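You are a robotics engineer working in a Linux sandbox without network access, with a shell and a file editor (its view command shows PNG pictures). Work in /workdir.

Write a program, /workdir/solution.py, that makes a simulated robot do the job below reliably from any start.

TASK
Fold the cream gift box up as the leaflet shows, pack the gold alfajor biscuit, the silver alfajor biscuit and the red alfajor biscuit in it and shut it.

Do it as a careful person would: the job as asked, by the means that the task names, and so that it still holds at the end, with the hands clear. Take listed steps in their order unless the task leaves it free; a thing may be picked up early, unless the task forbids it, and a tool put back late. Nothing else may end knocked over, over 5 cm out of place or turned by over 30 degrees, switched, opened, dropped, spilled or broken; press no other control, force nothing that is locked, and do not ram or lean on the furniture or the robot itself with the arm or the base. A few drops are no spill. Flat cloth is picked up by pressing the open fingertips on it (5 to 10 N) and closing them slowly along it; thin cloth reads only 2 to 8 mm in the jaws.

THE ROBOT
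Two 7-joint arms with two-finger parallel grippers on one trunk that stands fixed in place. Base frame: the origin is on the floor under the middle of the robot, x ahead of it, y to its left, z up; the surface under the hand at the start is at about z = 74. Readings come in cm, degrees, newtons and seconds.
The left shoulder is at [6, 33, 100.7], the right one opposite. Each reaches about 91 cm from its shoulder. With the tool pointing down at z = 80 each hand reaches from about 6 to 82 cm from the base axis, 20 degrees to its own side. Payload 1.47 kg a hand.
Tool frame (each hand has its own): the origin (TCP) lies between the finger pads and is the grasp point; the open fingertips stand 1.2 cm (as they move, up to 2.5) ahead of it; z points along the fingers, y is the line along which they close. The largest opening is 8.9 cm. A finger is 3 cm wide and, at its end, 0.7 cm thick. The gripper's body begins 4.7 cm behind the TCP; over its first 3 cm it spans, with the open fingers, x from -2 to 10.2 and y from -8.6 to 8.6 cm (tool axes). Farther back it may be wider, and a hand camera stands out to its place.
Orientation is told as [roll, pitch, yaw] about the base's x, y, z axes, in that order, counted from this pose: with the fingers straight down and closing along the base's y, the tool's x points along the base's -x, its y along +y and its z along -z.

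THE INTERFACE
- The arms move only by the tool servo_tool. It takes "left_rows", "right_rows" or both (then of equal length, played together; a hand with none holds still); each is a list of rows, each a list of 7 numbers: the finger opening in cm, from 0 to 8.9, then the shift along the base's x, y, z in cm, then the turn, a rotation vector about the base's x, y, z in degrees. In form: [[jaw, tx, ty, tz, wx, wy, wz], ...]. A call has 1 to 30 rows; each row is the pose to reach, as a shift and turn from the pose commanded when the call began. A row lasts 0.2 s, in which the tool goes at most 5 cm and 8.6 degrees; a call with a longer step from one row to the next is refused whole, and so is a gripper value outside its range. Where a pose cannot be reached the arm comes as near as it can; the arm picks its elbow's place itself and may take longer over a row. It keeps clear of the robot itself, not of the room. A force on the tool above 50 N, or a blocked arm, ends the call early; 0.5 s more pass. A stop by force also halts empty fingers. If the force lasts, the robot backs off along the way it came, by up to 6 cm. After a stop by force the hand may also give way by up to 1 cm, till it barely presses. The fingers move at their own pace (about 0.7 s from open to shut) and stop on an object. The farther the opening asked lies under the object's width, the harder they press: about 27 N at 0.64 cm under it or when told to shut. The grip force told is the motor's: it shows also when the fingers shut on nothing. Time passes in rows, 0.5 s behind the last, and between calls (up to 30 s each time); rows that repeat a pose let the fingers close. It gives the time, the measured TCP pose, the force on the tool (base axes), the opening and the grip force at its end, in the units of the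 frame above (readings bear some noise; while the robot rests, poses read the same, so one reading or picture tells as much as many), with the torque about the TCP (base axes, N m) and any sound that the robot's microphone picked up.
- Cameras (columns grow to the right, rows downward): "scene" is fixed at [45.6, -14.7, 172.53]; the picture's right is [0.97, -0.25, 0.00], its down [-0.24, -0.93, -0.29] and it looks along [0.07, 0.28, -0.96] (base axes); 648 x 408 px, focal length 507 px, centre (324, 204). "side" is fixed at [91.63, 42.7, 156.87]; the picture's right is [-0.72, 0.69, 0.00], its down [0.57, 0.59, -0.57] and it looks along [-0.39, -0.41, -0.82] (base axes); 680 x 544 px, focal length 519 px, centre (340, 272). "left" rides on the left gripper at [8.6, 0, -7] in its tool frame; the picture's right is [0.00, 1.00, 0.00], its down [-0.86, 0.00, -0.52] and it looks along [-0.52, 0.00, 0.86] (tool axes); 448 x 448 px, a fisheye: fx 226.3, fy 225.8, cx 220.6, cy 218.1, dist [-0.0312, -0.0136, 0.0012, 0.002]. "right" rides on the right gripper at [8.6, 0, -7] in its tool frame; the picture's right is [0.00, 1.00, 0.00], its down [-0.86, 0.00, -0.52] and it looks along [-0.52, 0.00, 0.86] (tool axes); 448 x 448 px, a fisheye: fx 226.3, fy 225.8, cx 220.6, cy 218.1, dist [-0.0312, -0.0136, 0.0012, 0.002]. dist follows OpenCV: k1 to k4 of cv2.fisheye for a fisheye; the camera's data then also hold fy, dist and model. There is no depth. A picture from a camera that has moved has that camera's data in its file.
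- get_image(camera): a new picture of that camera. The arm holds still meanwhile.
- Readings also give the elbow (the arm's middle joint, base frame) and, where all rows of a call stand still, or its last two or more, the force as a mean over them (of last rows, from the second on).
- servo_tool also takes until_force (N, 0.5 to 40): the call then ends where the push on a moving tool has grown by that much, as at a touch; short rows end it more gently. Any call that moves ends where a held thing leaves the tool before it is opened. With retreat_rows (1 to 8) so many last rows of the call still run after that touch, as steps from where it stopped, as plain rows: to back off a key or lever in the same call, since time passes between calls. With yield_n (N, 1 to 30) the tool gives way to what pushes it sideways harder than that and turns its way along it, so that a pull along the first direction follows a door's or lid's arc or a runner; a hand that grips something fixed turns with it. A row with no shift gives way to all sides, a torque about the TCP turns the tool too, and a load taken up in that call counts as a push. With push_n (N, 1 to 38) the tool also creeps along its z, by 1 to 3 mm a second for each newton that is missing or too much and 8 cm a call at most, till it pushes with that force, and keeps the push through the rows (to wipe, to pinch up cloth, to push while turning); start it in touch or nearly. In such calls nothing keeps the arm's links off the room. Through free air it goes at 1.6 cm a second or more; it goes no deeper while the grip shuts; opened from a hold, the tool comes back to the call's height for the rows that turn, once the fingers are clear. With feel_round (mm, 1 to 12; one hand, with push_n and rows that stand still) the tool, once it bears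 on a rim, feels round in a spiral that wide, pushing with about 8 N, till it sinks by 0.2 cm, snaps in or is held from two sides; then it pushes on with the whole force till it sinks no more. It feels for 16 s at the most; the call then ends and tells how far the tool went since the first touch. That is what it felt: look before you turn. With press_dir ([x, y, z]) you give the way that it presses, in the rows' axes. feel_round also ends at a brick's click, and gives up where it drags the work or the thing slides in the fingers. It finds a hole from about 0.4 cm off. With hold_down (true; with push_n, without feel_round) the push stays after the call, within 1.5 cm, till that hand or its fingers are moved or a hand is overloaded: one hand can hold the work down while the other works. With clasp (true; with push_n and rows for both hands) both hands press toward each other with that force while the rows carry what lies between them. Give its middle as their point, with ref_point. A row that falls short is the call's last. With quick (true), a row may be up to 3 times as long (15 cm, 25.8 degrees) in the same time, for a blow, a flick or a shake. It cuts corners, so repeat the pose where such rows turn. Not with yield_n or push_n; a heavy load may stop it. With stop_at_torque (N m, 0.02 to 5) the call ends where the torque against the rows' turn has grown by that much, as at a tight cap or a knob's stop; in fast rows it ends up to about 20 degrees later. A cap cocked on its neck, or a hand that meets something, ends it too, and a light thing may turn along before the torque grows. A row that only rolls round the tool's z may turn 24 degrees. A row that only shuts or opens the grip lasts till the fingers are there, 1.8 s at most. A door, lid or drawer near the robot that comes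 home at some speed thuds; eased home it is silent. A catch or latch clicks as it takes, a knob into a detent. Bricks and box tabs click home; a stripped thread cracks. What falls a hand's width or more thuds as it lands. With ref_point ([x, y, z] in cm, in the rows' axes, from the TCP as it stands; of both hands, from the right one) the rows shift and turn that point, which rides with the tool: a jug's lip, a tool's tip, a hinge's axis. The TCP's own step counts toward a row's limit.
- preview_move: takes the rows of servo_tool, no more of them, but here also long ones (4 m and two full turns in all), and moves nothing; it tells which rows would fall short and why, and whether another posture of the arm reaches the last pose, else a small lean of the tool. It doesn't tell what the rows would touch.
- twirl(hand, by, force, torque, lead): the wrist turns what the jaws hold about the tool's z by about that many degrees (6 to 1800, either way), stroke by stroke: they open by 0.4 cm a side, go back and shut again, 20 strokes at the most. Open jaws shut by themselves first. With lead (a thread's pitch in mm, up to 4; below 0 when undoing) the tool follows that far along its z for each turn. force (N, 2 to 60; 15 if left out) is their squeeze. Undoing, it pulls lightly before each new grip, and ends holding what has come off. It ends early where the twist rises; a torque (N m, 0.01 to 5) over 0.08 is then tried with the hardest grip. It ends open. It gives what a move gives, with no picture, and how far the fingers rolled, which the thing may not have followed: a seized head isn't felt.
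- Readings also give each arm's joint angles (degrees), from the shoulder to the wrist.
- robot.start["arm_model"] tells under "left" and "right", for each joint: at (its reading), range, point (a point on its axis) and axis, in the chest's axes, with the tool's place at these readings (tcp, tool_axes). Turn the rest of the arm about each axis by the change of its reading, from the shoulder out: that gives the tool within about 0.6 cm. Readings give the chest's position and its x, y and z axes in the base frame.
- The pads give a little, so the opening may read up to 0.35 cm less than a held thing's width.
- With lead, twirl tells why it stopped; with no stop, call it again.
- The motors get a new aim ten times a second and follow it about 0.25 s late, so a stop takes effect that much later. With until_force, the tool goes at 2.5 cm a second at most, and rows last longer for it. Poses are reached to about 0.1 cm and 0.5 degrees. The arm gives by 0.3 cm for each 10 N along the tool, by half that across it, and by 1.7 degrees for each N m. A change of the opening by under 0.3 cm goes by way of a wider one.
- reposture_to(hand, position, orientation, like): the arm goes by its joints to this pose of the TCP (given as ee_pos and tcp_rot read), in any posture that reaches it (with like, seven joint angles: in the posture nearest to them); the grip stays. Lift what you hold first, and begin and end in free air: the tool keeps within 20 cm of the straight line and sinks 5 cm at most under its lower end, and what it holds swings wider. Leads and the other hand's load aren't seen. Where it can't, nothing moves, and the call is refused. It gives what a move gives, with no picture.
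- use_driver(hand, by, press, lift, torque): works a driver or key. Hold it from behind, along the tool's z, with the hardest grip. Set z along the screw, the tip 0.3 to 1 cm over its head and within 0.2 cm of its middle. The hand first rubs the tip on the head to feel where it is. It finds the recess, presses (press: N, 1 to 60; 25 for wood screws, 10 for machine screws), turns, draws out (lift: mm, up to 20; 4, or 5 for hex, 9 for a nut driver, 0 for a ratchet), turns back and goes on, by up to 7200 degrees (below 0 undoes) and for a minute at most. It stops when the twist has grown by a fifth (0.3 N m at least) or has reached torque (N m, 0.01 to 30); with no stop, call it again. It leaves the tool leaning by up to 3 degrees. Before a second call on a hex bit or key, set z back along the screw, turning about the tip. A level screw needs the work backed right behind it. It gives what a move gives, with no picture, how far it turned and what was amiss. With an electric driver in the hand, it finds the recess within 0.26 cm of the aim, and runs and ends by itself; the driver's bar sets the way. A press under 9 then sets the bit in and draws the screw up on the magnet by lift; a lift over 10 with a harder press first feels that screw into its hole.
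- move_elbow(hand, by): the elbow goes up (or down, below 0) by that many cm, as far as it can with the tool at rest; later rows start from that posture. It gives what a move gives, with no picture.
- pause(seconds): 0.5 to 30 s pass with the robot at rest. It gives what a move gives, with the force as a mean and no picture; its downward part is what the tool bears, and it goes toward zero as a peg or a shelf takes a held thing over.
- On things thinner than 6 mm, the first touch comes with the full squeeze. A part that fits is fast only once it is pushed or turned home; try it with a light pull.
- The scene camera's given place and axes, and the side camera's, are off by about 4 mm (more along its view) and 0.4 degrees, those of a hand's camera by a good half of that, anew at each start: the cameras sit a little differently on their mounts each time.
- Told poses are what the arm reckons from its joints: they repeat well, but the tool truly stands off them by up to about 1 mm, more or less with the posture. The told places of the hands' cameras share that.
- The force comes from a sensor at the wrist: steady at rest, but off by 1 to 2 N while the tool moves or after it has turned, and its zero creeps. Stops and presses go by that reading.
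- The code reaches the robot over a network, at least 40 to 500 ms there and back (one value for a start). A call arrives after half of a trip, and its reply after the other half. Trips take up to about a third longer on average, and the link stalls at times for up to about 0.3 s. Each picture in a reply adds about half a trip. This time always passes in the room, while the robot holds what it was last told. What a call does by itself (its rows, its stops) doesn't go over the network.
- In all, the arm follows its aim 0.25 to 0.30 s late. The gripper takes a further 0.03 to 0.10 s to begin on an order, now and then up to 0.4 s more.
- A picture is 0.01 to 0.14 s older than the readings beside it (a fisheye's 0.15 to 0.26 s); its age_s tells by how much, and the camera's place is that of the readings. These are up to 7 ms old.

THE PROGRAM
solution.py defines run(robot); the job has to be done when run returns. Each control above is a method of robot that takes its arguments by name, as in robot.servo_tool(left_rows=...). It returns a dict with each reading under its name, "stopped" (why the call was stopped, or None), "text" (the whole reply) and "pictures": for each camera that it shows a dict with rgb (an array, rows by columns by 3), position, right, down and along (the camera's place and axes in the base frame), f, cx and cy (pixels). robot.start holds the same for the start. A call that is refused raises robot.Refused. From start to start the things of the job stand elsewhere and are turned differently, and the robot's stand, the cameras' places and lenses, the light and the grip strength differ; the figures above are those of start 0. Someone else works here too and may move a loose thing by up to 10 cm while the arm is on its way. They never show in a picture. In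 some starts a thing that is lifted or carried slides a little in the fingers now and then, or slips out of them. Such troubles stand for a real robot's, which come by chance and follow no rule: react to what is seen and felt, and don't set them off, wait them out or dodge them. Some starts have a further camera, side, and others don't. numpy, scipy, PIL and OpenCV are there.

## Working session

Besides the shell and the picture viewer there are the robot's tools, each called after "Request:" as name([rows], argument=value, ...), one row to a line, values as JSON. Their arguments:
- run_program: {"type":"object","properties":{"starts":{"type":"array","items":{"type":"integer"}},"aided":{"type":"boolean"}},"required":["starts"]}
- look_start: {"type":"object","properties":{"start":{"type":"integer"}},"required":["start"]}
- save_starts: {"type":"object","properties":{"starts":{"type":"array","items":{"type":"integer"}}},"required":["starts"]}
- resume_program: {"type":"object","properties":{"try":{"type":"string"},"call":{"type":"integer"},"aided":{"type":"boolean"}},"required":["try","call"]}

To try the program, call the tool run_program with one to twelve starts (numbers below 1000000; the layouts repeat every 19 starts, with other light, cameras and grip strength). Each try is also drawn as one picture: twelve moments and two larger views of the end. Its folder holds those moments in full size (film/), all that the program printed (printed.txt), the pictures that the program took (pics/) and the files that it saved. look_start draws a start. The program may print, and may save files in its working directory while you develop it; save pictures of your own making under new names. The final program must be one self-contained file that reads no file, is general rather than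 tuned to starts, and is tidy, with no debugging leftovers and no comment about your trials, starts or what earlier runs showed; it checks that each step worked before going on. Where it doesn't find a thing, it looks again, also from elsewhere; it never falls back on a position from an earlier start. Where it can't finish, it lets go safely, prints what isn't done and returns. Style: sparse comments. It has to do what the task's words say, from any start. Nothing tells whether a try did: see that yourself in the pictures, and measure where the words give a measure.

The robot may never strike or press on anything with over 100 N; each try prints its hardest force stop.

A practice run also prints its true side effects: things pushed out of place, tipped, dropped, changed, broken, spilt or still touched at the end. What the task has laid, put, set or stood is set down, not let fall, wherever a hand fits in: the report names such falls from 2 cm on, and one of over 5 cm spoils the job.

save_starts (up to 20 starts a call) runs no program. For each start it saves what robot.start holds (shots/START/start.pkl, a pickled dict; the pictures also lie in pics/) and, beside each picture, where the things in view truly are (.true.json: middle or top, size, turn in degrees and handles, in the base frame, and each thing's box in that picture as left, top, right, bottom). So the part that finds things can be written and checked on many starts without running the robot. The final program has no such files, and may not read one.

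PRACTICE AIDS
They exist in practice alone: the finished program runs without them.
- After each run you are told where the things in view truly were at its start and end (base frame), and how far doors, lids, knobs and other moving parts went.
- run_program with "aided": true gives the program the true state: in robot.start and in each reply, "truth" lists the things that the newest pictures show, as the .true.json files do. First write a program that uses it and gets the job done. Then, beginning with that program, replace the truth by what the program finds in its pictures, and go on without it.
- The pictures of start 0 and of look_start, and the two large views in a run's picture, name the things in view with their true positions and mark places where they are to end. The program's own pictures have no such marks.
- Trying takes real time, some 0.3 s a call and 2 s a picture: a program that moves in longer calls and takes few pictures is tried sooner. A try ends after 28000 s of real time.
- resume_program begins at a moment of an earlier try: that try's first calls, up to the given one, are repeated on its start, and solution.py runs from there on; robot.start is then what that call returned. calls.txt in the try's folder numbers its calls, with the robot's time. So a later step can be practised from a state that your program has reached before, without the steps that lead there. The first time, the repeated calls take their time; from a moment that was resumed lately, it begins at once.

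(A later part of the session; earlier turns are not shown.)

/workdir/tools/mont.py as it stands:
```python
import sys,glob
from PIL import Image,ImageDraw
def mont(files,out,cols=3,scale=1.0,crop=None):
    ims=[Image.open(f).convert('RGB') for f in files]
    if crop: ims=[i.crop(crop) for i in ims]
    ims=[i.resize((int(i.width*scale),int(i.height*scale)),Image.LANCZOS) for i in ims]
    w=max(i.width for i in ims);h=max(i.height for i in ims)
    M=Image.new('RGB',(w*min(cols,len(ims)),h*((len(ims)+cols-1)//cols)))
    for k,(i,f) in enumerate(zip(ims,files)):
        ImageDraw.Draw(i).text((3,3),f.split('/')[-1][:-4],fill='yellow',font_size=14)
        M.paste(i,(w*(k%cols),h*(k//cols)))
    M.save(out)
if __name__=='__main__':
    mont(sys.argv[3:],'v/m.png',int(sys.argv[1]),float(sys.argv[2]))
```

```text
truly, parts that move: cream gift box right front ear turns from 90 (shut) to 0 (open) degrees: -0 at the start, -10 to 147.3 on the way, 89.5 at the end; cream gift box left front ear turns from 90 (shut) to 0 (open) degrees: -0 at the start, -8.2 to 146.9 on the way, 89.5 at the end; cream gift box left side turns from 90 (shut) to 0 (open) degrees: 0 at the start, -0.1 to 138.3 on the way, 89.6 at the end; cream gift box right side turns from 90 (shut) to 0 (open) degrees: 0 at the start, -0.1 to 139.2 on the way, 89 at the end; cream gift box inner wall turns from 90 (shut) to 0 (open) degrees: -0 at the start, -1.5 to 110.2 on the way, 91 at the end; cream gift box wall top turns from 90 (shut) to 0 (open) degrees: -0 at the start, -0.7 to 99 on the way, 88 at the end; cream gift box front wall turns from 90 (shut) to 0 (open) degrees: -0 at the start, -0 to 91.2 on the way, 89.3 at the end; cream gift box left back ear turns from 90 (shut) to 0 (open) degrees: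 0 at the start, -8.2 to 145.8 on the way, 89.3 at the end
The box is folded, packed and shut.

start 29: the program ran to its end; ended at 1005 s after 618 calls; force stops 0; side effects: none; picture: runs/047_start29/film.png
truly, at the start (base frame, cm): cream gift box middle [67.8, 1.4, 74.1], turned 137.0 degrees; alfajor biscuit middle [59.7, 26.2, 74.9], turned 72.0 degrees; cream gift box inside top [67.7, 1.3, 74.3], turned 137.0 degrees; alfajor biscuit middle [46.9, -27.2, 74.9], turned -15.0 degrees; alfajor biscuit middle [73.6, 25.6, 74.9], turned 73.0 degrees; cream gift box right side middle [58.8, 9.9, 74.1], turned to 0.0 degrees (shut 90.0, open 0.0); cream gift box right front ear middle [64.4, 15.7, 74.1], turned to -0.0 degrees (shut 90.0, open 0.0); cream gift box right back ear middle [53.5, 4.2, 74.1], turned to 0.0 degrees (shut 90.0, open 0.0); cream gift box lid flap middle [52.7, -14.6, 74.1], turned to 0.0 degrees (shut 90.0, open 0.0); cream gift box right lid wing middle [49.0, -2.0, 74.1], turned to 0.0 degrees (shut 90.0, open 0.0); cream gift box lid middle [57.4, -9.6, 74.1], turned to -0.0 degrees (shut 90.0, open 0.0); cream gift box left lid wing middle [65.4, -17.5, 74.1], turned to 0.0 degrees (shut 90.0, open 0.0); cream gift box back wall middle [62.4, -4.3, 74.1], turned to -0.0 degrees (shut 90.0, open 0.0); cream gift box front wall middle [73.2, 7.1, 74.1], turned to -0.0 degrees (shut 90.0, open 0.0); cream gift box wall top middle [74.9, 8.9, 74.1], turned to -0.0 degrees (shut 90.0, open 0.0); cream gift box inner wall middle [76.6, 10.7, 74.1], turned to -0.0 degrees (shut 90.0, open 0.0)
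truly, at the end (base frame, cm): cream gift box middle [54.0, 0.9, 74.1], turned 0.0 degrees; alfajor biscuit middle [54.1, 1.5, 75.2], turned 162.0 degrees; cream gift box inside top [54.0, 1.1, 74.3], turned 0.0 degrees; alfajor biscuit middle [59.8, 0.9, 75.2], turned 73.0 degrees; alfajor biscuit middle [48.2, 1.4, 75.2], turned 162.0 degrees; cream gift box left back ear middle [46.3, 6.3, 76.3], turned to 89.3 degrees (shut 90.0, open 0.0); cream gift box back wall middle [54.0, 6.7, 76.3], turned to 87.1 degrees (shut 90.0, open 0.0); cream gift box wall top middle [53.9, -4.4, 78.5], turned to 87.7 degrees (shut 90.0, open 0.0); cream gift box left front ear middle [46.5, -4.4, 76.3], turned to 89.5 degrees (shut 90.0, open 0.0); cream gift box front wall middle [53.9, -4.8, 76.3], turned to 89.3 degrees (shut 90.0, open 0.0); cream gift box inner wall middle [53.9, -4.1, 76.4], turned to 91.4 degrees (shut 90.0, open 0.0); cream gift box lid flap middle [53.9, -3.6, 76.6], turned to 86.0 degrees (shut 90.0, open 0.0); cream gift box lid middle [54.0, 1.6, 78.4], turned to 93.4 degrees (shut 90.0, open 0.0); cream gift box right back ear middle [61.7, 6.2, 76.3], turned to 89.3 degrees (shut 90.0, open 0.0); cream gift box left lid wing middle [44.4, 1.5, 76.9], turned to 94.1 degrees (shut 90.0, open 0.0); cream gift box left side middle [43.8, 1.0, 76.3], turned to 89.7 degrees (shut 90.0, open 0.0)
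truly, parts that move: cream gift box right side turns from 90 (shut) to 0 (open) degrees: 0 at the start, -0.1 to 138.9 on the way, 89 at the end; cream gift box right front ear turns from 90 (shut) to 0 (open) degrees: -0 at the start, -9.5 to 151.1 on the way, 89.5 at the end; cream gift box right back ear turns from 90 (shut) to 0 (open) degrees: 0 at the start, -9.5 to 147.7 on the way, 89.3 at the end; cream gift box lid flap turns from 90 (shut) to 0 (open) degrees: 0 at the start, -0.1 to 98 on the way, 86 at the end; cream gift box right lid wing turns from 90 (shut) to 0 (open) degrees: 0 at the start, -0.1 to 158.6 on the way, 92.8 at the end; cream gift box lid turns from 90 (shut) to 0 (open) degrees: -0 at the start, -0.1 to 93.4 on the way, 93.4 at the end; cream gift box left lid wing turns from 90 (shut) to 0 (open) degrees: 0 at the start, 0 to 160.7 on the way, 94.1 at the end; cream gift box back wall turns from 90 (shut) to 0 (open) degrees: -0 at the start, -0.2 to 90.6 on the way, 87.1 at the end
The box is folded, packed and shut.
```

```bash
cd /workdir; python3 tools/sum.py 047; cat runs/047_start34/log.txt | cut -c1-260
```

```text
Wed Dec 23 04:44:06 2026
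047_start0 looks 1 4 2 2 3 1 5 3 2 qmin 0.92 bare [0.0, 0.003] err [0.13, 0.23]  back wall=83.5/87 lid=94.4/92 flap=88.8/87 DONE
047_start19 looks 1 4 2 2 3 1 5 3 2 qmin 0.87 bare [0.0, 0.003] err [0.13, 0.18]  back wall=84.0/87 lid=93.8/93 flap=88.8/87 DONE
    37 ## hunt silver
047_start20 looks 2 4 2 2 3 1 5 3 2 qmin 0.85 bare [0.0, 0.004] err [0.13, 0.22]  back wall=83.5/87 lid=93.7/93 flap=88.8/86 DONE
047_start23 looks 1 4 2 2 3 1 5 3 2 qmin 0.9 bare [0.001, 0.004] err [0.13, 0.15]  back wall=84.6/87 lid=91.6/93 flap=86.5/87 DONE
047_start27 looks 1 5 2 2 4 1 5 3 2 qmin 0.87 bare [0.003, 0.015] err [0.12, 0.13]  back wall=86.3/87 lid=91.5/93 flap=88.8/86 DONE
047_start28 looks 1 6 2 2 3 1 5 3 2 qmin 0.9 bare [0.0, 0.005] err [0.17, 0.26]  back wall=83.8/87 lid=110.1/93 flap=70.5/86 DONE
047_start29 looks 1 6 2 2 3 1 5 3 2 qmin 0.67 bare [0.002, 0.005] err [0.22, 0.32]  back wall=81.8/87 lid=114.8/93 flap=70.8/86 DONE
047_start30 looks 1 4 2 2 3 1 5 3 2 qmin 0.91 bare [0.0, 0.005] err [0.17, 0.12]  back wall=81.3/87 lid=94.8/93 flap=88.8/86 DONE
047_start32 looks 1 5 2 2 3 1 5 5 2 qmin 0.89 bare [0.002, 0.004] err [0.24, 0.16]  back wall=85.5/87 lid=93.3/93 flap=88.8/86 DONE
    500 ## hunt gold
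    559 ## hunt silver
047_start33 looks 1 3 2 2 3 1 5 3 2 qmin 0.89 bare [0.001, 0.004] err [0.2, 0.18]  back wall=82.7/87 lid=104.5/93 flap=64.0/87 DONE
047_start34 looks 2 qmin 0.95 bare [] err []  NOT DONE
    22 ! ['left hand out of reach, approached as far as the arm can: row 13 (row 13: the arm would meet the other arm; short by 1.0 cm and 3.0 degrees)']
    22 ## FAILED a move ended early (out of reach)
    24 ! ['left hand out of reach, approached as far as the arm can: row 1 (row 1: the arm would meet the other arm; short by 1.2 cm and 0.0 degrees)']
    25 Stopped while finding the things: a move ended early (out of reach). Not done: finding the things, laying the blank square, folding the sides up, turn
047_start36 looks 1 7 2 2 5 qmin 0.71 bare [0.001, 0.003] err [0.3, 0.17]  front wall=86.8/89 wall top=45.9/71 inner wall=90.0/105 left side=90.7/88 right side=88.0 NOT DONE
    362 ## FAILED the edge kept slipping off the finger
    414 ## FAILED the edge kept slipping off the finger
    534 Stopped while folding and locking the front wall: the edge kept slipping off the finger. Not done: folding and locking the front wall, folding the bac
1 1s __init__ box[59.9, -5.7, 74.1] -68/0
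## 1 step 0 finding the things
6 16s pair L(45.7 24.0 24.81 w0.0) Fl(-2 3 0) R(45.7 -24.0 24.80 w0.0) Fr(8 -3 -3)
10 21s pair L(57.9 24.0 27.25 w0.0) Fl(-1 2 -1) R(57.9 -24.0 27.15 w0.0) Fr(7 -4 -3)
== 13 fit q0.95 err(0.06 -0.18 0.3) x=60.0 y=-5.9 angle=-67.7
  b gold None
  b silver [ 44.33 -34.77] [0.23 0.03]
  b red [50.5 25.1] [-0.  -0.2]
14 29s pair L(47.6 29.6 24.80 w0.0) Fl(-2 2 0) R(47.5 -29.5 24.84 w0.0) Fr(7 -2 -3)
18 35s pair L(57.8 34.0 27.19 w0.0) Fl(-1 3 -1) R(57.9 -34.0 27.15 w0.0) Fr(7 -3 -3)
== 21 fit q0.95 err(0.05 -0.20 0.2) x=60.0 y=-5.9 angle=-67.8
  b gold None
  b silver [ 44.2 -35. ] [ 0.1 -0.2]
  b red [50.51 25.08] [ 0.01 -0.22]
22 43s pair L(51.2 10.8 24.91 w0.0) Fl(-1 2 -0) R(50.9 -9.8 24.79 w0.0) Fr(6 -2 -2)
   ! ['left hand out of reach, approached as far as the arm can: row 13 (row 13: the arm would meet the other arm; short by 1.0 cm and 3.0 degrees)']
## FAILED a move ended early (out of reach)
23 45s let_go L(51.2 10.9 24.84 w1.5) Fl(-1 2 -0) R(50.9 -9.8 24.72 w1.5) Fr(5 -2 -2)
24 46s let_go L(51.2 10.9 24.95 w1.5) Fl(-1 2 -1) R(50.8 -9.6 26.04 w1.5) Fr(6 -2 -2)
   ! ['left hand out of reach, approached as far as the arm can: row 1 (row 1: the arm would meet the other arm; short by 1.2 cm and 0.0 degrees)']
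25 49s let_go L(47.0 29.0 22.43 w0.0) Fl(-3 3 1) R(47.1 -30.1 15.91 w0.0) Fr(8 -2 -3)
Stopped while finding the things: a move ended early (out of reach). Not done: finding the things, laying the blank square, folding the sides up, turning the ears in, folding and locking the front wall, folding the back wall, folding the lid's flap and wings, 
```

```bash
cd /workdir && grep -n '^##\|^==' runs/047_start36/log.txt | cut -c1-230 | tail -40
```

```text
2:## 1 step 0 finding the things
5:== 13 fit q0.93 err(0.36 0.05 0.4) x=63.7 y=-3.3 angle=-152.6
9:## 13 step 1 laying the blank square
11:== 17 fit q0.90 err(0.43 0.11 0.1) x=63.7 y=-3.2 angle=-152.9
46:== 69 fit q0.89 err(0.41 0.10 0.0) x=63.7 y=-3.2 angle=-153.0
65:== 98 fit q0.92 err(0.28 0.18 0.1) x=57.4 y=4.9 angle=-103.9
83:== 123 fit q0.89 err(0.23 0.20 -0.1) x=55.0 y=5.2 angle=-77.1
103:== 150 fit q0.73 err(0.28 -0.03 -0.2) x=52.0 y=2.1 angle=-16.2
122:== 176 fit q0.71 err(0.39 -0.03 -0.3) x=51.3 y=1.0 angle=-2.3
125:== 184 fit q0.95 err(0.26 0.00 -0.2) x=51.2 y=1.0 angle=-2.2 [-0.03 -0.04 -0.14  0.35 -0.07  0.29] [ 0.14  0.28 -0.47  0.27  0.01 -0.24]
126:## 184 step 2 folding the sides up
147:== 212 fit q0.94 err(0.24 -0.04 -0.2) x=51.1 y=1.0 angle=-2.2 left side=81.2/82
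169:== 241 fit q0.94 err(0.22 -0.05 -0.1) x=51.1 y=1.0 angle=-2.1 right side=81.6/82
170:## 241 step 3 turning the ears in
189:== 267 fit q0.96 err(0.26 0.03 -0.2) x=51.1 y=1.1 angle=-2.2 right side=74.0/75 right front ear=85.9/86 right back ear=85.2/83
208:== 293 fit q0.98 err(0.30 -0.03 -0.2) x=51.0 y=1.1 angle=-2.2 left side=75.8/76 left front ear=74.9/85 left back ear=86.9/83
209:## 293 step 4 folding and locking the front wall
226:== 314 fit q0.93 err(0.08 0.05 0.1) x=55.6 y=-3.4 angle=90.1
267:## FAILED the edge kept slipping off the finger
272:== 369 fit q0.95 err(0.14 0.12 0.0) x=55.3 y=-2.6 angle=90.0 front wall=4.6/0 wall top=-1.7/-0 inner wall=-3.7/0 left side=83.6/82 right side=75.3
313:## FAILED the edge kept slipping off the finger
318:== 421 fit q0.94 err(0.05 0.12 -0.0) x=55.2 y=-1.6 angle=90.0 front wall=4.9/0 wall top=-1.9/0 inner wall=-4.6/0 left side=81.6/82 right side=75.3
394:== 503 fit q0.98 err(0.08 0.16 -0.1) x=55.3 y=-1.6 angle=89.9 front wall=88.9/90 wall top=33.1/70 inner wall=90.0/106 left side=91.0/88 right side=88.0
415:== 531 fit q0.99 err(0.11 0.17 -0.0) x=55.3 y=-1.6 angle=90.0 front wall=86.8/89 wall top=45.9/71 inner wall=90.0/105 left side=90.7/88 right side=88.0
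```

```bash
cd /workdir && sed -n 226,416p runs/047_start36/log.txt | cut -c1-150
```

```text
== 314 fit q0.93 err(0.08 0.05 0.1) x=55.6 y=-3.4 angle=90.1
319 582s approach L(55.6 -0.8 13.95 w0.0) Fl(-1 0 1) R(55.6 -17.7 13.96 w3.0) RBE=83 RS=75
  bare 0.000
323 588s approach L(55.6 -0.8 1.57 w0.0) Fl(-1 0 1) R(55.6 -17.7 1.19 w3.0)
  bare 0.000
327 592s bear_down L(55.6 -0.8 0.70 w0.0) Fl(-3 3 17) box[55.5, -3.5, 74.1] 90/0
328 594s press L(55.6 -0.8 0.70 w0.0) Fl(-5 4 20)
329 595s pry Fl(-5 4 20) R(55.6 -17.7 1.22 w3.0)
330 596s pry Fl(-4 3 20) R(55.6 -17.8 0.26 w3.0) Fr(-3 -1 5) box[55.6, -3.6, 74.1] 90/0
331 597s press Fl(-4 4 20) R(55.6 -17.8 0.27 w3.0) Fr(-1 0 2)
332 598s press Fl(-4 3 20) R(55.6 -17.8 0.27 w3.0) Fr(-0 -0 4)
333 600s pry Fl(-4 3 20) R(55.6 -16.6 0.28 w3.1) Fr(-1 -5 6)
334 603s pry Fl(-4 3 20) R(55.5 -16.3 2.56 w3.1) Fr(0 -3 -0) FW=9 IW=5 WT=6
335 606s pry Fl(-4 3 20) Fr(0 -3 -0)
336 608s pry Fl(-4 3 20) R(55.6 -16.3 0.73 w3.0)
337 610s pry Fl(-3 3 20) R(55.6 -17.6 1.13 w3.0)
338 611s pry Fl(-3 3 20) R(55.7 -17.7 1.24 w3.0)
339 613s pry Fl(-3 3 20) R(55.6 -17.7 0.28 w3.0) Fr(-2 -0 4)
340 615s pry Fl(-3 3 20) R(55.7 -16.6 0.27 w3.1) Fr(-1 -5 6)
341 619s pry Fl(-3 3 20) R(55.6 -13.8 6.37 w3.0)
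342 622s pry Fl(-3 3 20)
343 625s pry Fl(-3 3 20) R(55.6 -17.7 6.69 w3.0)
344 626s pry Fl(-3 2 20) R(55.7 -17.6 1.14 w3.0)
345 628s pry Fl(-3 2 20) R(55.6 -17.7 0.26 w3.0) Fr(-2 -1 6)
346 629s press Fl(-3 2 20) R(55.6 -17.7 0.26 w3.0) Fr(-2 -0 4)
347 630s pry Fl(-3 2 20) R(55.6 -16.6 0.26 w3.1) Fr(-1 -4 3)
348 634s pry Fl(-2 2 19) R(55.6 -13.9 6.40 w3.0)
349 637s pry Fl(-2 2 20)
350 640s pry Fl(-3 2 20) R(55.6 -17.7 6.73 w3.0)
351 641s pry Fl(-3 2 20) R(55.7 -17.7 1.15 w3.0)
352 642s pry Fl(-2 2 19) R(55.6 -17.7 0.26 w3.0) Fr(-4 -1 7)
353 644s press Fl(-2 2 19) R(55.6 -17.8 0.27 w3.0) Fr(-1 0 2)
354 645s press Fl(-2 2 19) R(55.6 -17.8 0.26 w3.0) Fr(-3 -1 5)
355 646s press Fl(-2 2 19) R(55.6 -17.8 0.27 w3.0) Fr(-0 0 2)
356 647s press Fl(-2 2 19) R(55.6 -17.7 0.26 w3.0) Fr(-3 -1 5)
357 648s press Fl(-2 2 19) R(55.6 -17.8 0.27 w3.0) Fr(-0 -0 2)
358 649s press Fl(-2 1 19) R(55.6 -17.8 0.26 w3.0) Fr(-2 -1 6)
359 651s pry Fl(-2 2 19) R(55.7 -16.6 0.27 w3.1) Fr(-2 -6 6)
360 655s pry Fl(-2 2 19) R(55.6 -13.8 6.28 w3.0)
361 658s pry Fl(-2 2 19)
362 660s pry Fl(-2 2 20) R(55.6 -17.7 6.50 w3.0)
## FAILED the edge kept slipping off the finger
363 662s let_go L(55.7 -0.9 0.77 w1.6) Fl(-2 1 5) R(55.6 -17.7 6.59 w4.5)
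364 665s let_go L(55.4 3.6 5.54 w1.5) Fl(-1 0 1) R(55.7 -18.4 14.65 w4.5) box[55.2, -2.7, 74.1] 90/0 LS=82
365 668s let_go L(47.0 29.0 22.57 w0.0) R(47.0 -28.9 22.47 w0.0)
366 671s pair L(49.3 11.4 21.31 w0.0) Fl(-1 1 1) R(49.3 -9.8 21.21 w0.0)
== 369 fit q0.95 err(0.14 0.12 0.0) x=55.3 y=-2.6 angle=90.0 front wall=4.6/0 wall top=-1.7/-0 inner wall=-3.7/0 left side=83.6/82 right side=75.3
  b gold None
  b silver None
  b red [68.4  32.86] [0.2  0.36]
374 684s approach L(55.4 0.1 14.02 w0.0) Fl(-1 0 1) R(55.4 -16.9 13.93 w3.0) RBE=83 RS=75
  bare 0.000
378 690s approach L(55.4 0.1 1.58 w0.0) Fl(-1 0 2) R(55.3 -16.9 1.17 w3.0)
  bare 0.000
382 694s bear_down L(55.3 0.1 0.70 w0.0) Fl(-4 2 17)
383 695s press L(55.3 0.1 0.69 w0.0) Fl(-5 4 21) box[55.3, -2.7, 74.1] 90/0
384 696s pry Fl(-5 3 21) R(55.3 -16.9 1.20 w3.0)
385 698s pry Fl(-5 3 20) R(55.3 -16.9 0.30 w3.0) Fr(-2 0 5)
386 699s press Fl(-5 3 20) R(55.3 -16.9 0.30 w3.0) Fr(-2 0 5)
387 700s press Fl(-5 3 20) R(55.4 -16.9 0.30 w3.0) Fr(-2 0 4)
388 702s pry Fl(-5 3 20) R(55.4 -15.8 0.29 w3.1) Fr(-1 -4 6)
389 703s press Fl(-4 3 20) R(55.4 -15.7 0.29 w3.1) Fr(-1 -5 4)
390 706s pry Fl(-5 3 20) R(55.3 -15.4 2.51 w3.1) Fr(1 -5 -0) FW=9 IW=5 WT=6
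391 708s pry Fl(-4 3 20) Fr(1 -5 0)
392 711s pry Fl(-4 3 20) R(55.4 -15.7 0.46 w3.1) Fr(0 -4 0)
393 712s pry Fl(-4 3 20) R(55.3 -16.8 0.73 w3.0)
394 713s pry Fl(-4 3 20) R(55.3 -16.8 1.15 w3.0)
395 715s pry Fl(-4 3 20) R(55.4 -16.8 0.28 w3.0) Fr(-1 1 4)
396 717s pry Fl(-4 3 20) R(55.5 -15.7 0.24 w3.1) Fr(0 -5 7)
397 721s pry Fl(-4 3 20) R(55.3 -12.9 6.34 w3.0)
398 724s pry Fl(-3 2 20)
399 726s pry Fl(-3 2 20) R(55.3 -16.8 6.61 w3.0)
400 727s pry Fl(-4 3 20) R(55.4 -16.8 1.19 w3.0)
401 729s pry Fl(-3 2 20) R(55.4 -16.8 0.28 w3.0) Fr(-2 -1 6)
402 730s press Fl(-3 2 20) R(55.4 -16.8 0.28 w3.0) Fr(-2 -0 4)
403 732s pry Fl(-3 2 20) R(55.4 -15.8 0.26 w3.0) Fr(0 -3 3)
404 736s pry Fl(-3 2 20) R(55.3 -13.0 6.39 w3.0)
405 739s pry Fl(-3 2 20)
406 741s pry Fl(-3 2 20) R(55.3 -16.8 6.62 w3.0)
407 742s pry Fl(-3 2 20) R(55.3 -16.7 1.13 w3.0)
408 744s pry Fl(-2 2 19) R(55.4 -16.8 0.29 w3.0) Fr(-2 -1 6)
409 745s press Fl(-2 2 20) R(55.4 -16.8 0.29 w3.0) Fr(-1 0 2)
410 746s press Fl(-3 2 20) R(55.4 -16.8 0.29 w3.0) Fr(-0 -0 4)
411 748s pry Fl(-2 2 20) R(55.4 -15.7 0.26 w3.1) Fr(-2 -6 7)
412 752s pry Fl(-3 2 20) R(55.3 -12.9 6.18 w3.0)
413 755s pry Fl(-2 2 20)
414 757s pry Fl(-3 2 20) R(55.3 -16.8 6.45 w3.0)
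## FAILED the edge kept slipping off the finger
415 760s let_go L(55.5 -0.1 0.76 w1.6) Fl(-2 1 5) R(55.4 -16.8 6.56 w4.5)
416 762s let_go L(55.1 4.4 5.55 w1.5) Fl(-2 0 1) R(55.4 -17.6 14.52 w4.5) box[55.1, -1.7, 74.1] 90/0
417 765s let_go L(47.0 29.0 22.65 w0.0) R(47.0 -29.0 22.45 w0.0)
418 768s pair L(49.1 12.3 21.31 w0.0) Fl(-1 1 2) R(49.1 -8.9 21.20 w0.0) LS=82
== 421 fit q0.94 err(0.05 0.12 -0.0) x=55.2 y=-1.6 angle=90.0 front wall=4.9/0 wall top=-1.9/0 inner wall=-4.6/0 left side=81.6/82 right side=75.3
  b gold None
  b silver None
  b red [68.32 32.83] [0.12 0.33]
426 782s approach L(55.1 1.1 13.98 w0.0) Fl(-1 0 2) R(55.2 -15.9 14.04 w3.0) RBE=83 RS=75
  bare 0.000
430 787s approach L(55.1 1.1 1.56 w0.0) Fl(-1 0 2) R(55.1 -15.9 1.19 w3.0)
  bare 0.000
434 792s bear_down L(55.2 1.1 0.70 w0.0) Fl(-3 3 18)
435 793s press L(55.2 1.1 0.69 w0.0) Fl(-4 4 21)
436 794s pry Fl(-4 4 21) R(55.1 -15.9 1.22 w3.0)
437 795s pry Fl(-4 4 21) R(55.2 -15.9 0.26 w3.0) Fr(0 1 2)
438 797s pry Fl(-4 4 21) R(55.2 -14.8 0.28 w3.1) Fr(-1 -5 6) box[55.1, -1.8, 74.1] 90/0
439 800s pry Fl(-4 3 21) R(55.0 -14.2 2.68 w3.0)
440 803s pry Fl(-4 4 21)
441 804s pry Fl(-4 3 21) R(55.1 -15.9 3.10 w3.0)
442 806s pry Fl(-4 3 21) R(55.1 -15.9 1.24 w3.0)
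443 807s pry Fl(-4 3 21) R(55.1 -15.9 0.27 w3.0) Fr(-2 -1 4)
444 809s pry Fl(-3 3 20) R(55.2 -14.8 0.27 w3.1) Fr(-2 -5 6)
445 811s pry Fl(-3 3 21) R(55.1 -14.2 2.75 w3.0)
446 814s pry Fl(-3 3 21)
447 816s pry Fl(-3 3 21) R(55.1 -15.8 3.17 w3.0) box[55.2, -1.8, 74.1] 90/0
448 817s pry Fl(-3 3 21) R(55.1 -15.9 1.29 w3.0)
449 819s pry Fl(-3 3 20) R(55.1 -15.9 0.25 w3.0) Fr(-1 -0 4)
450 820s pry Fl(-3 2 20) R(55.2 -14.8 0.27 w3.2) Fr(-2 -7 6)
451 823s pry Fl(-3 2 20) R(55.2 -14.4 2.54 w3.1) Fr(0 -5 0) FW=9 IW=6 WT=6
452 826s pry Fl(-3 2 21) Fr(0 -5 0)
453 828s pry Fl(-3 3 21) R(55.2 -14.7 0.61 w3.1) Fr(0 -5 0) IW=2 WT=2
454 830s pry Fl(-3 3 21) R(55.1 -15.8 1.00 w3.0)
455 831s pry Fl(-3 2 21) R(55.1 -15.8 1.22 w3.0)
456 832s pry Fl(-3 2 21) R(55.1 -15.9 0.26 w3.0) Fr(-2 -0 4)
457 834s pry Fl(-2 2 20) R(55.2 -14.8 0.27 w3.1) Fr(-0 -5 5)
458 838s pry Fl(-3 3 21) R(55.1 -12.3 6.34 w3.1) Fr(0 -4 1) box[55.2, -1.7, 74.1] 90/0 FW=35 IW=8 WT=10
459 841s pry Fl(-3 3 21) Fr(-0 -3 1) FW=36
460 843s pry Fl(-2 3 20) R(55.1 -15.8 6.71 w3.0) FW=14
461 846s slip_under Fl(-2 2 20) R(55.1 -15.7 0.76 w3.0) Fr(-1 0 2) FW=8
462 851s raise_front Fl(-2 2 20) R(55.2 -5.9 6.56 w3.1) Fr(-1 -2 0) FW=87 IW=4 LFE=89 RFE=89 WT=5
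463 852s raise_front Fl(-2 2 20) R(55.1 -5.8 4.95 w3.1) Fr(-1 -3 5) FW=90 LFE=90 RFE=90 WT=2
464 856s raise_front Fl(-2 2 20) Fr(0 -2 2)
465 859s raise_front Fl(-2 2 20) R(55.1 -7.2 4.70 w0.3) Fr(-1 -1 0) LS=81
466 862s raise_front Fl(-2 2 20) R(55.1 -11.4 1.75 w0.4) Fr(-4 -2 6) FW=18 IW=10 LFE=85 RFE=86 WT=76
467 870s raise_front Fl(-2 2 20) Fr(-2 -2 5) IW=8 WT=79
468 872s raise_front Fl(-2 2 20) R(55.1 -9.9 3.75 w0.3) Fr(-1 -2 1) FW=51 IW=2 WT=47
469 874s raise_front Fl(-2 2 20) R(55.1 -9.9 3.88 w4.8) FW=43 WT=45
470 878s roll_in Fl(-2 2 20) R(55.1 -15.1 4.61 w4.8)
471 882s roll_in Fl(-2 2 20) R(55.1 -11.5 5.89 w4.8) FW=55 WT=46
472 885s roll_in Fl(-2 2 20) R(55.1 -8.6 5.79 w4.8) FW=72 IW=2 LFE=86 WT=55
473 887s roll_in Fl(-2 2 20) R(55.1 -6.6 4.74 w4.8) Fr(-1 -0 3) FW=85 IW=5 LFE=95 RFE=101 RS=77 WT=65
474 890s roll_in Fl(-2 2 20) R(55.1 -5.7 3.60 w4.9) Fr(-2 -2 7) FW=91 IW=11 LFE=104 LS=85 RFE=112 RS=84 WT=73
475 891s roll_in Fl(-2 2 20) R(55.2 -5.5 3.10 w4.3) Fr(-3 -2 11) IW=14 LS=89 RFE=108 RS=90 WT=83
476 893s roll_in Fl(-1 1 3) R(55.2 -6.0 1.75 w3.0) FW=90 IW=41 LFE=91 LS=90 RFE=91 WT=98
   ! ['stopped in row 3 (right hand): the held thing left the tool; the commanded pose is now the measured one']
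477 895s roll_in L(55.3 1.0 0.68 w0.0) Fl(-2 2 22) R(55.3 -5.9 1.66 w3.1) Fr(-1 -3 8) IW=40 LFE=90 RFE=90
478 897s roll_in Fl(-2 3 22) R(55.3 -6.3 1.34 w2.2) Fr(-2 -3 8) IW=57
479 898s roll_in Fl(-2 3 22) R(55.3 -6.3 1.26 w2.6) Fr(-0 -3 5) FW=91 IW=60 WT=95
480 901s roll_in Fl(-2 2 22) R(55.3 -6.5 1.40 w1.9) Fr(0 1 5) box[55.2, -1.8, 74.1] 90/0 FW=88 IW=78 LS=89 RS=89 WT=86
481 903s roll_in Fl(-2 2 22) R(55.3 -6.6 1.38 w1.8) Fr(2 5 3) IW=81 WT=83
482 904s roll_in Fl(-2 2 22) R(55.3 -6.6 1.39 w1.8) Fr(3 6 2) IW=82
483 907s roll_in Fl(-1 0 21) R(55.3 -6.8 1.47 w1.4) Fr(-1 2 6) FW=89 IW=96 LS=88 RS=88 WT=74
484 908s roll_in Fl(-1 0 21) R(55.3 -6.8 1.47 w1.4) Fr(2 5 5) IW=98 WT=73
485 910s roll_in Fl(-1 0 22) R(55.3 -6.8 1.47 w1.4) Fr(2 5 5) IW=100
486 912s roll_in Fl(-1 0 21) R(55.3 -6.8 1.39 w1.4) Fr(-3 -3 10) FW=91 IW=103 LFE=91 RFE=91 WT=69
487 917s roll_in Fl(-1 1 21) Fr(-4 -5 11) IW=109
488 918s roll_in Fl(-2 1 22) R(55.4 -6.9 0.90 w1.1) Fr(0 -2 6) FW=90 IW=108 LFE=90 RFE=90 WT=70
489 921s roll_in Fl(-1 1 22) R(55.3 -6.9 1.01 w4.0)
490 923s seat_tabs Fl(-2 1 22) R(55.2 -6.5 5.57 w0.0)
491 925s bear_down Fl(-1 0 21) R(55.2 -6.5 4.67 w0.0) Fr(-6 -4 26)
492 929s seat_tabs Fl(-1 0 21) Fr(-4 -3 24) IW=107
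493 931s seat_tabs Fl(-2 1 22) R(49.7 -6.6 5.53 w0.0)
494 933s bear_down Fl(-1 0 21) R(49.7 -6.5 4.74 w0.0) Fr(-6 -6 31)
495 934s press Fl(-1 1 21) R(49.7 -6.5 4.75 w0.0) Fr(-4 -4 26)
496 938s seat_tabs Fl(-1 1 21) Fr(-4 -4 25)
497 940s seat_tabs Fl(-2 1 22) R(60.7 -6.6 5.62 w0.0)
498 942s bear_down Fl(-0 0 21) R(60.7 -6.5 4.64 w0.0) Fr(-4 -3 23) box[55.2, -1.7, 74.1] 90/0 IW=106
499 946s seat_tabs Fl(-1 0 21) Fr(-4 -3 23)
500 950s pair L(49.0 13.3 21.17 w0.0) Fl(-0 1 2) R(49.0 -7.8 21.17 w0.0) box[55.2, -1.8, 74.2] 90/0
== 503 fit q0.98 err(0.08 0.16 -0.1) x=55.3 y=-1.6 angle=89.9 front wall=88.9/90 wall top=33.1/70 inner wall=90.0/106 left side=91.0/88 right side=88.
  b gold None
  b silver None
  b red [68.34 32.78] [0.14 0.28]
508 963s approach L(55.3 1.0 14.06 w0.0) Fl(-1 1 2) R(55.3 -11.3 13.96 w0.0) RBE=83 RS=88
  bare 0.001
512 968s approach L(55.2 0.9 1.56 w0.0) Fl(-2 0 2) R(55.2 -11.2 11.94 w0.0)
  bare 0.001
516 972s bear_down L(55.3 1.0 0.69 w0.0) Fl(-3 3 18) box[55.2, -1.8, 74.1] 90/0
517 973s press L(55.3 1.0 0.68 w0.0) Fl(-4 4 22)
518 976s seat_tabs Fl(-4 4 22) R(55.3 -6.7 5.63 w0.0)
519 978s bear_down Fl(-3 3 21) R(55.4 -6.7 4.76 w0.0) Fr(-5 -5 28)
520 982s seat_tabs Fl(-3 3 20) Fr(-5 -5 28)
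521 984s seat_tabs Fl(-3 4 21) R(49.8 -6.7 5.59 w0.0) FW=89
522 986s bear_down Fl(-3 3 21) R(49.8 -6.7 4.73 w0.0) Fr(-6 -6 32) FW=90
523 988s press Fl(-3 3 21) R(49.8 -6.7 4.74 w0.0) Fr(-3 -4 24)
524 991s seat_tabs Fl(-3 3 21) Fr(-3 -4 24)
525 994s seat_tabs Fl(-3 3 22) R(60.8 -6.7 5.59 w0.0) FW=89 IW=105
526 996s bear_down Fl(-2 3 21) R(60.8 -6.7 4.77 w0.0) Fr(-5 -4 24) FW=90
527 1000s seat_tabs Fl(-2 3 21) Fr(-5 -4 24)
528 1003s pair L(49.1 13.2 21.26 w0.0) Fl(-1 1 2) R(49.1 -7.9 21.21 w0.0) FW=89 WT=71
== 531 fit q0.99 err(0.11 0.17 -0.0) x=55.3 y=-1.6 angle=90.0 front wall=86.8/89 wall top=45.9/71 inner wall=90.0/105 left side=90.7/88 right side=88.
532 1008s let_go L(49.1 13.2 21.19 w1.5) Fl(-1 1 2) R(49.1 -7.9 21.16 w1.5)
```

```bash
cd /workdir && ls runs/047_start34/pics/ && python3 tools/mont.py 4 1 runs/047_start34/pics/*left.png
```

```text
000_left.json
000_left.png
000_right.json
000_right.png
000_scene.json
000_scene.png
000_side.json
000_side.png
010_left.json
010_left.png
011_right.json
011_right.png
015_left.json
015_left.png
016_right.json
016_right.png
020_left.json
020_left.png
021_right.json
021_right.png
025_left.json
025_left.png
026_right.json
026_right.png
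```

View /workdir/v/m.png

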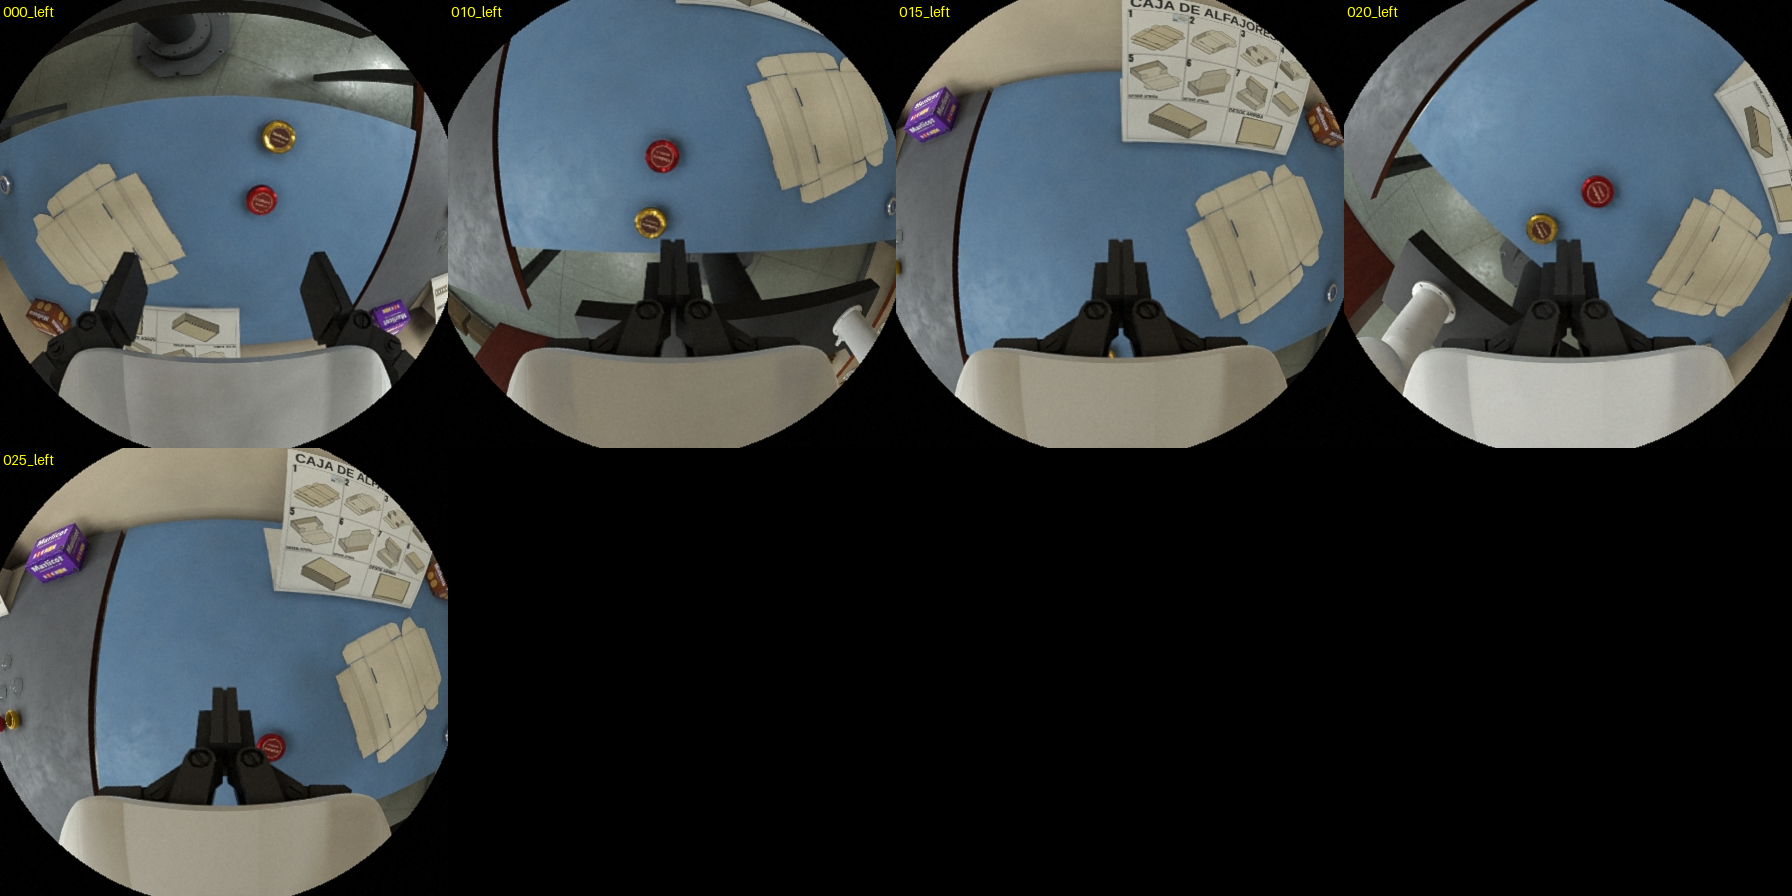

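```bash
cd /workdir && for s in 27 30; do echo "--- $s"; grep -E 'raise_front|roll_in|seat_tabs|heard' runs/047_start$s/log.txt | sed -E 's/Fl\([^)]*\) //; s/ (LFE|RFE|LS|RS)=[0-9]+//g' | cut -c1-130; done
```

```text
--- 27
276 454s raise_front R(54.0 -7.6 6.50 w3.0) Fr(1 -1 -1) FW=87 IW=4 WT=6
277 456s raise_front R(54.0 -7.7 4.77 w3.0) Fr(1 -2 -0) FW=89 WT=2
278 460s raise_front Fr(1 -2 0)
279 462s raise_front R(53.9 -8.9 4.69 w0.3) Fr(2 -1 -1) FW=91 IW=-2
280 466s raise_front R(53.9 -13.2 1.70 w0.3) Fr(-1 -2 5) FW=18 IW=10 WT=77
281 473s raise_front Fr(-0 -2 3) FW=17 IW=8 WT=79
282 475s raise_front R(54.0 -11.7 3.67 w0.3) Fr(2 -1 -0) FW=50 IW=2 WT=47
283 477s raise_front R(54.0 -11.7 3.84 w4.8) Fr(1 1 -2) FW=42 WT=45
284 480s roll_in R(53.9 -16.8 4.59 w4.8) Fr(1 1 -2)
285 483s roll_in R(53.9 -13.2 5.94 w4.8) Fr(1 0 -1) FW=55 WT=46
286 486s roll_in R(53.9 -10.4 5.80 w4.8) FW=71 IW=2 WT=56
287 488s roll_in R(53.9 -8.4 4.73 w4.8) Fr(1 -0 2) FW=83 IW=5 WT=65
288 490s roll_in R(54.0 -7.4 3.52 w4.8) Fr(0 1 3) FW=91 IW=8 WT=75
289 492s roll_in R(53.9 -7.2 2.87 w4.3) Fr(-0 -1 5) IW=12 WT=88
290 493s roll_in R(54.0 -7.6 1.81 w3.1) Fr(-1 -2 9) IW=35 WT=99
291 494s roll_in R(54.0 -8.0 1.37 w2.3) Fr(0 -0 5) IW=56 WT=98
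292 495s roll_in R(54.0 -8.1 1.32 w2.6) Fr(-0 -2 4) IW=57
293 498s roll_in R(54.0 -8.4 1.46 w1.7) Fr(-1 -0 7) FW=88 IW=83 WT=82
294 500s roll_in R(54.0 -8.4 1.47 w1.7) Fr(3 6 3) IW=86 WT=80
295 501s roll_in R(54.0 -8.4 1.48 w1.6) Fr(3 6 3)
296 503s roll_in R(54.0 -8.5 1.55 w1.4) Fr(2 4 5) FW=89 IW=99 WT=73
297 505s roll_in R(54.0 -8.6 1.55 w1.3) Fr(2 6 4) IW=102 WT=72
298 506s roll_in R(54.0 -8.6 1.55 w1.3) Fr(2 5 4) WT=71
299 508s roll_in R(54.0 -8.6 1.46 w1.3) Fr(-4 -4 11) FW=91 IW=106 WT=68
300 512s roll_in Fr(-3 -5 11) IW=110
301 514s roll_in R(54.0 -8.7 0.89 w1.1) Fr(1 -1 4) FW=90 IW=109 WT=70
302 516s roll_in R(54.0 -8.6 1.00 w4.0) Fr(-0 2 -1) FW=87 IW=86 WT=69
303 518s seat_tabs R(53.9 -8.4 5.61 w0.0) Fr(0 1 -2) FW=52 IW=62 WT=53
306 524s seat_tabs Fr(-3 2 23) FW=56
307 526s seat_tabs R(48.4 -8.4 5.57 w0.0) Fr(1 1 -2) FW=51 IW=63
309 532s seat_tabs Fr(-3 1 24) FW=54
310 534s seat_tabs R(59.5 -8.3 5.60 w0.0) Fr(0 1 -1) FW=51 IW=63
313 540s seat_tabs Fr(-3 0 23) FW=54
332 565s roll_in R(53.6 -17.1 4.51 w4.8) Fr(0 1 -1) box[53.9, -3.7, 74.1] 90/0
333 569s roll_in R(53.6 -13.6 5.91 w4.8) Fr(0 1 -1)
334 571s roll_in R(53.6 -10.7 5.81 w4.8) Fr(0 1 -1) box[53.9, -3.8, 74.1] 90/0
335 574s roll_in R(53.8 -8.8 4.82 w5.0) Fr(-0 -2 1) FW=77 IW=57 WT=52
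336 576s roll_in R(53.8 -8.1 3.30 w5.1) Fr(-1 -4 0) FW=91 WT=51
337 578s roll_in R(53.9 -8.2 2.65 w4.8) Fr(-1 -10 2) box[54.0, -3.6, 74.1] 90/0 IW=75 WT=46
338 579s roll_in R(54.0 -8.6 2.30 w4.8) Fr(-5 -14 16) IW=93 WT=45
339 580s roll_in R(54.0 -8.9 2.05 w4.9) Fr(-5 -13 16) box[54.0, -3.5, 74.1] 90/0 IW=100 WT=50
340 582s roll_in R(54.0 -9.4 1.81 w5.0) Fr(-4 -17 12) box[54.1, -3.4, 74.1] 90/0 IW=104 WT=61
341 585s roll_in R(54.1 -8.6 1.25 w4.4) Fr(3 -16 2) box[54.2, -2.8, 74.2] 89/1 IW=100 WT=69
342 587s roll_in R(54.1 -8.6 1.32 w4.3) Fr(4 -10 1) IW=101 WT=70
343 588s roll_in R(54.1 -8.6 1.31 w4.3) Fr(3 -10 1)
344 590s roll_in R(54.1 -8.7 1.34 w4.3) Fr(2 -11 1)
345 592s roll_in R(54.1 -8.7 1.34 w4.3) Fr(2 -11 1)
346 593s roll_in R(54.1 -8.7 1.34 w4.3) Fr(2 -11 1)
347 595s roll_in R(54.1 -9.1 1.47 w4.3) Fr(3 -3 5) box[54.2, -2.8, 74.1] 89/0 IW=110 WT=68
348 599s roll_in Fr(3 -4 4) IW=109 WT=72
349 601s roll_in R(54.0 -9.1 1.26 w4.2) Fr(0 -5 8) IW=102 WT=78
350 603s roll_in R(53.6 -8.9 0.74 w4.0) Fr(1 1 -2) box[54.2, -2.9, 74.1] 89/0 FW=89 IW=100 WT=79
351 605s seat_tabs R(53.6 -8.6 5.67 w0.0) Fr(1 1 -2) box[54.2, -3.0, 74.1] 89/0
   ! ['heard: click, click']
353 610s seat_tabs Fr(-3 -2 23)
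--- 30
229 434s raise_front R(55.0 -7.8 6.54 w3.0) Fr(-0 -1 0) FW=88 IW=4 WT=5
230 436s raise_front R(55.0 -7.8 4.90 w3.0) Fr(0 -2 3) FW=90 WT=2
231 440s raise_front Fr(0 -1 3)
232 442s raise_front R(55.0 -9.1 4.71 w0.3) Fr(2 -1 0) IW=-2
233 446s raise_front R(55.0 -13.3 1.77 w0.3) Fr(-1 -2 6) FW=18 IW=10 WT=76
234 454s raise_front Fr(0 -2 5) FW=17 IW=7 WT=80
235 456s raise_front R(55.0 -11.9 3.73 w0.3) Fr(2 -1 1) FW=51 IW=2 WT=47
236 458s raise_front R(54.9 -11.8 3.89 w4.8) FW=42 WT=45
237 462s roll_in R(54.9 -17.0 4.57 w4.8) Fr(0 1 0)
238 465s roll_in R(54.9 -13.4 5.92 w4.8) FW=54 WT=48
239 468s roll_in R(55.0 -10.6 5.84 w4.8) FW=71 IW=2 WT=55
240 471s roll_in R(55.0 -8.6 4.75 w4.8) Fr(0 -0 2) FW=82 IW=5 WT=66
241 473s roll_in R(55.0 -7.5 3.49 w4.9) Fr(0 1 5) FW=90 IW=8 WT=75
242 475s roll_in R(55.0 -7.4 2.89 w4.2) Fr(0 0 2) box[55.1, -3.5, 74.1] 90/0 IW=9 WT=90
243 477s roll_in L(55.1 -0.8 0.62 w0.0) R(55.0 -7.4 2.70 w4.2) Fr(-1 -1 6) FW=91 IW=10 WT=92
244 478s roll_in R(55.1 -7.8 1.76 w3.1) Fr(-3 -3 10) FW=89 IW=38 WT=98
245 480s roll_in R(55.1 -8.2 1.34 w2.2) Fr(-2 -2 9) FW=90 IW=58
246 482s roll_in R(55.0 -8.2 1.09 w2.7) Fr(-2 0 2) box[55.1, -3.5, 74.2] 90/0 FW=91 IW=60 WT=96
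247 485s roll_in R(55.0 -8.8 1.14 w1.1) Fr(-1 -3 4) box[55.1, -3.5, 74.1] 90/0 FW=90 IW=108 WT=70
248 486s roll_in R(55.0 -8.9 1.12 w1.0) Fr(-4 -5 7) FW=91 IW=103 WT=77
249 491s roll_in Fr(-2 -4 4) box[55.2, -3.5, 74.1] 90/0 IW=102 WT=78
250 493s roll_in R(55.1 -8.8 0.79 w1.0) Fr(-1 -1 5) FW=90 IW=99 WT=80
   ! ['heard: click, click']
251 495s roll_in R(55.1 -8.8 0.90 w4.0) Fr(0 2 -0) FW=89 IW=98
252 497s seat_tabs R(55.1 -8.5 5.50 w0.0) Fr(0 1 0)
254 503s seat_tabs Fr(-4 -2 24) IW=90 WT=90
```

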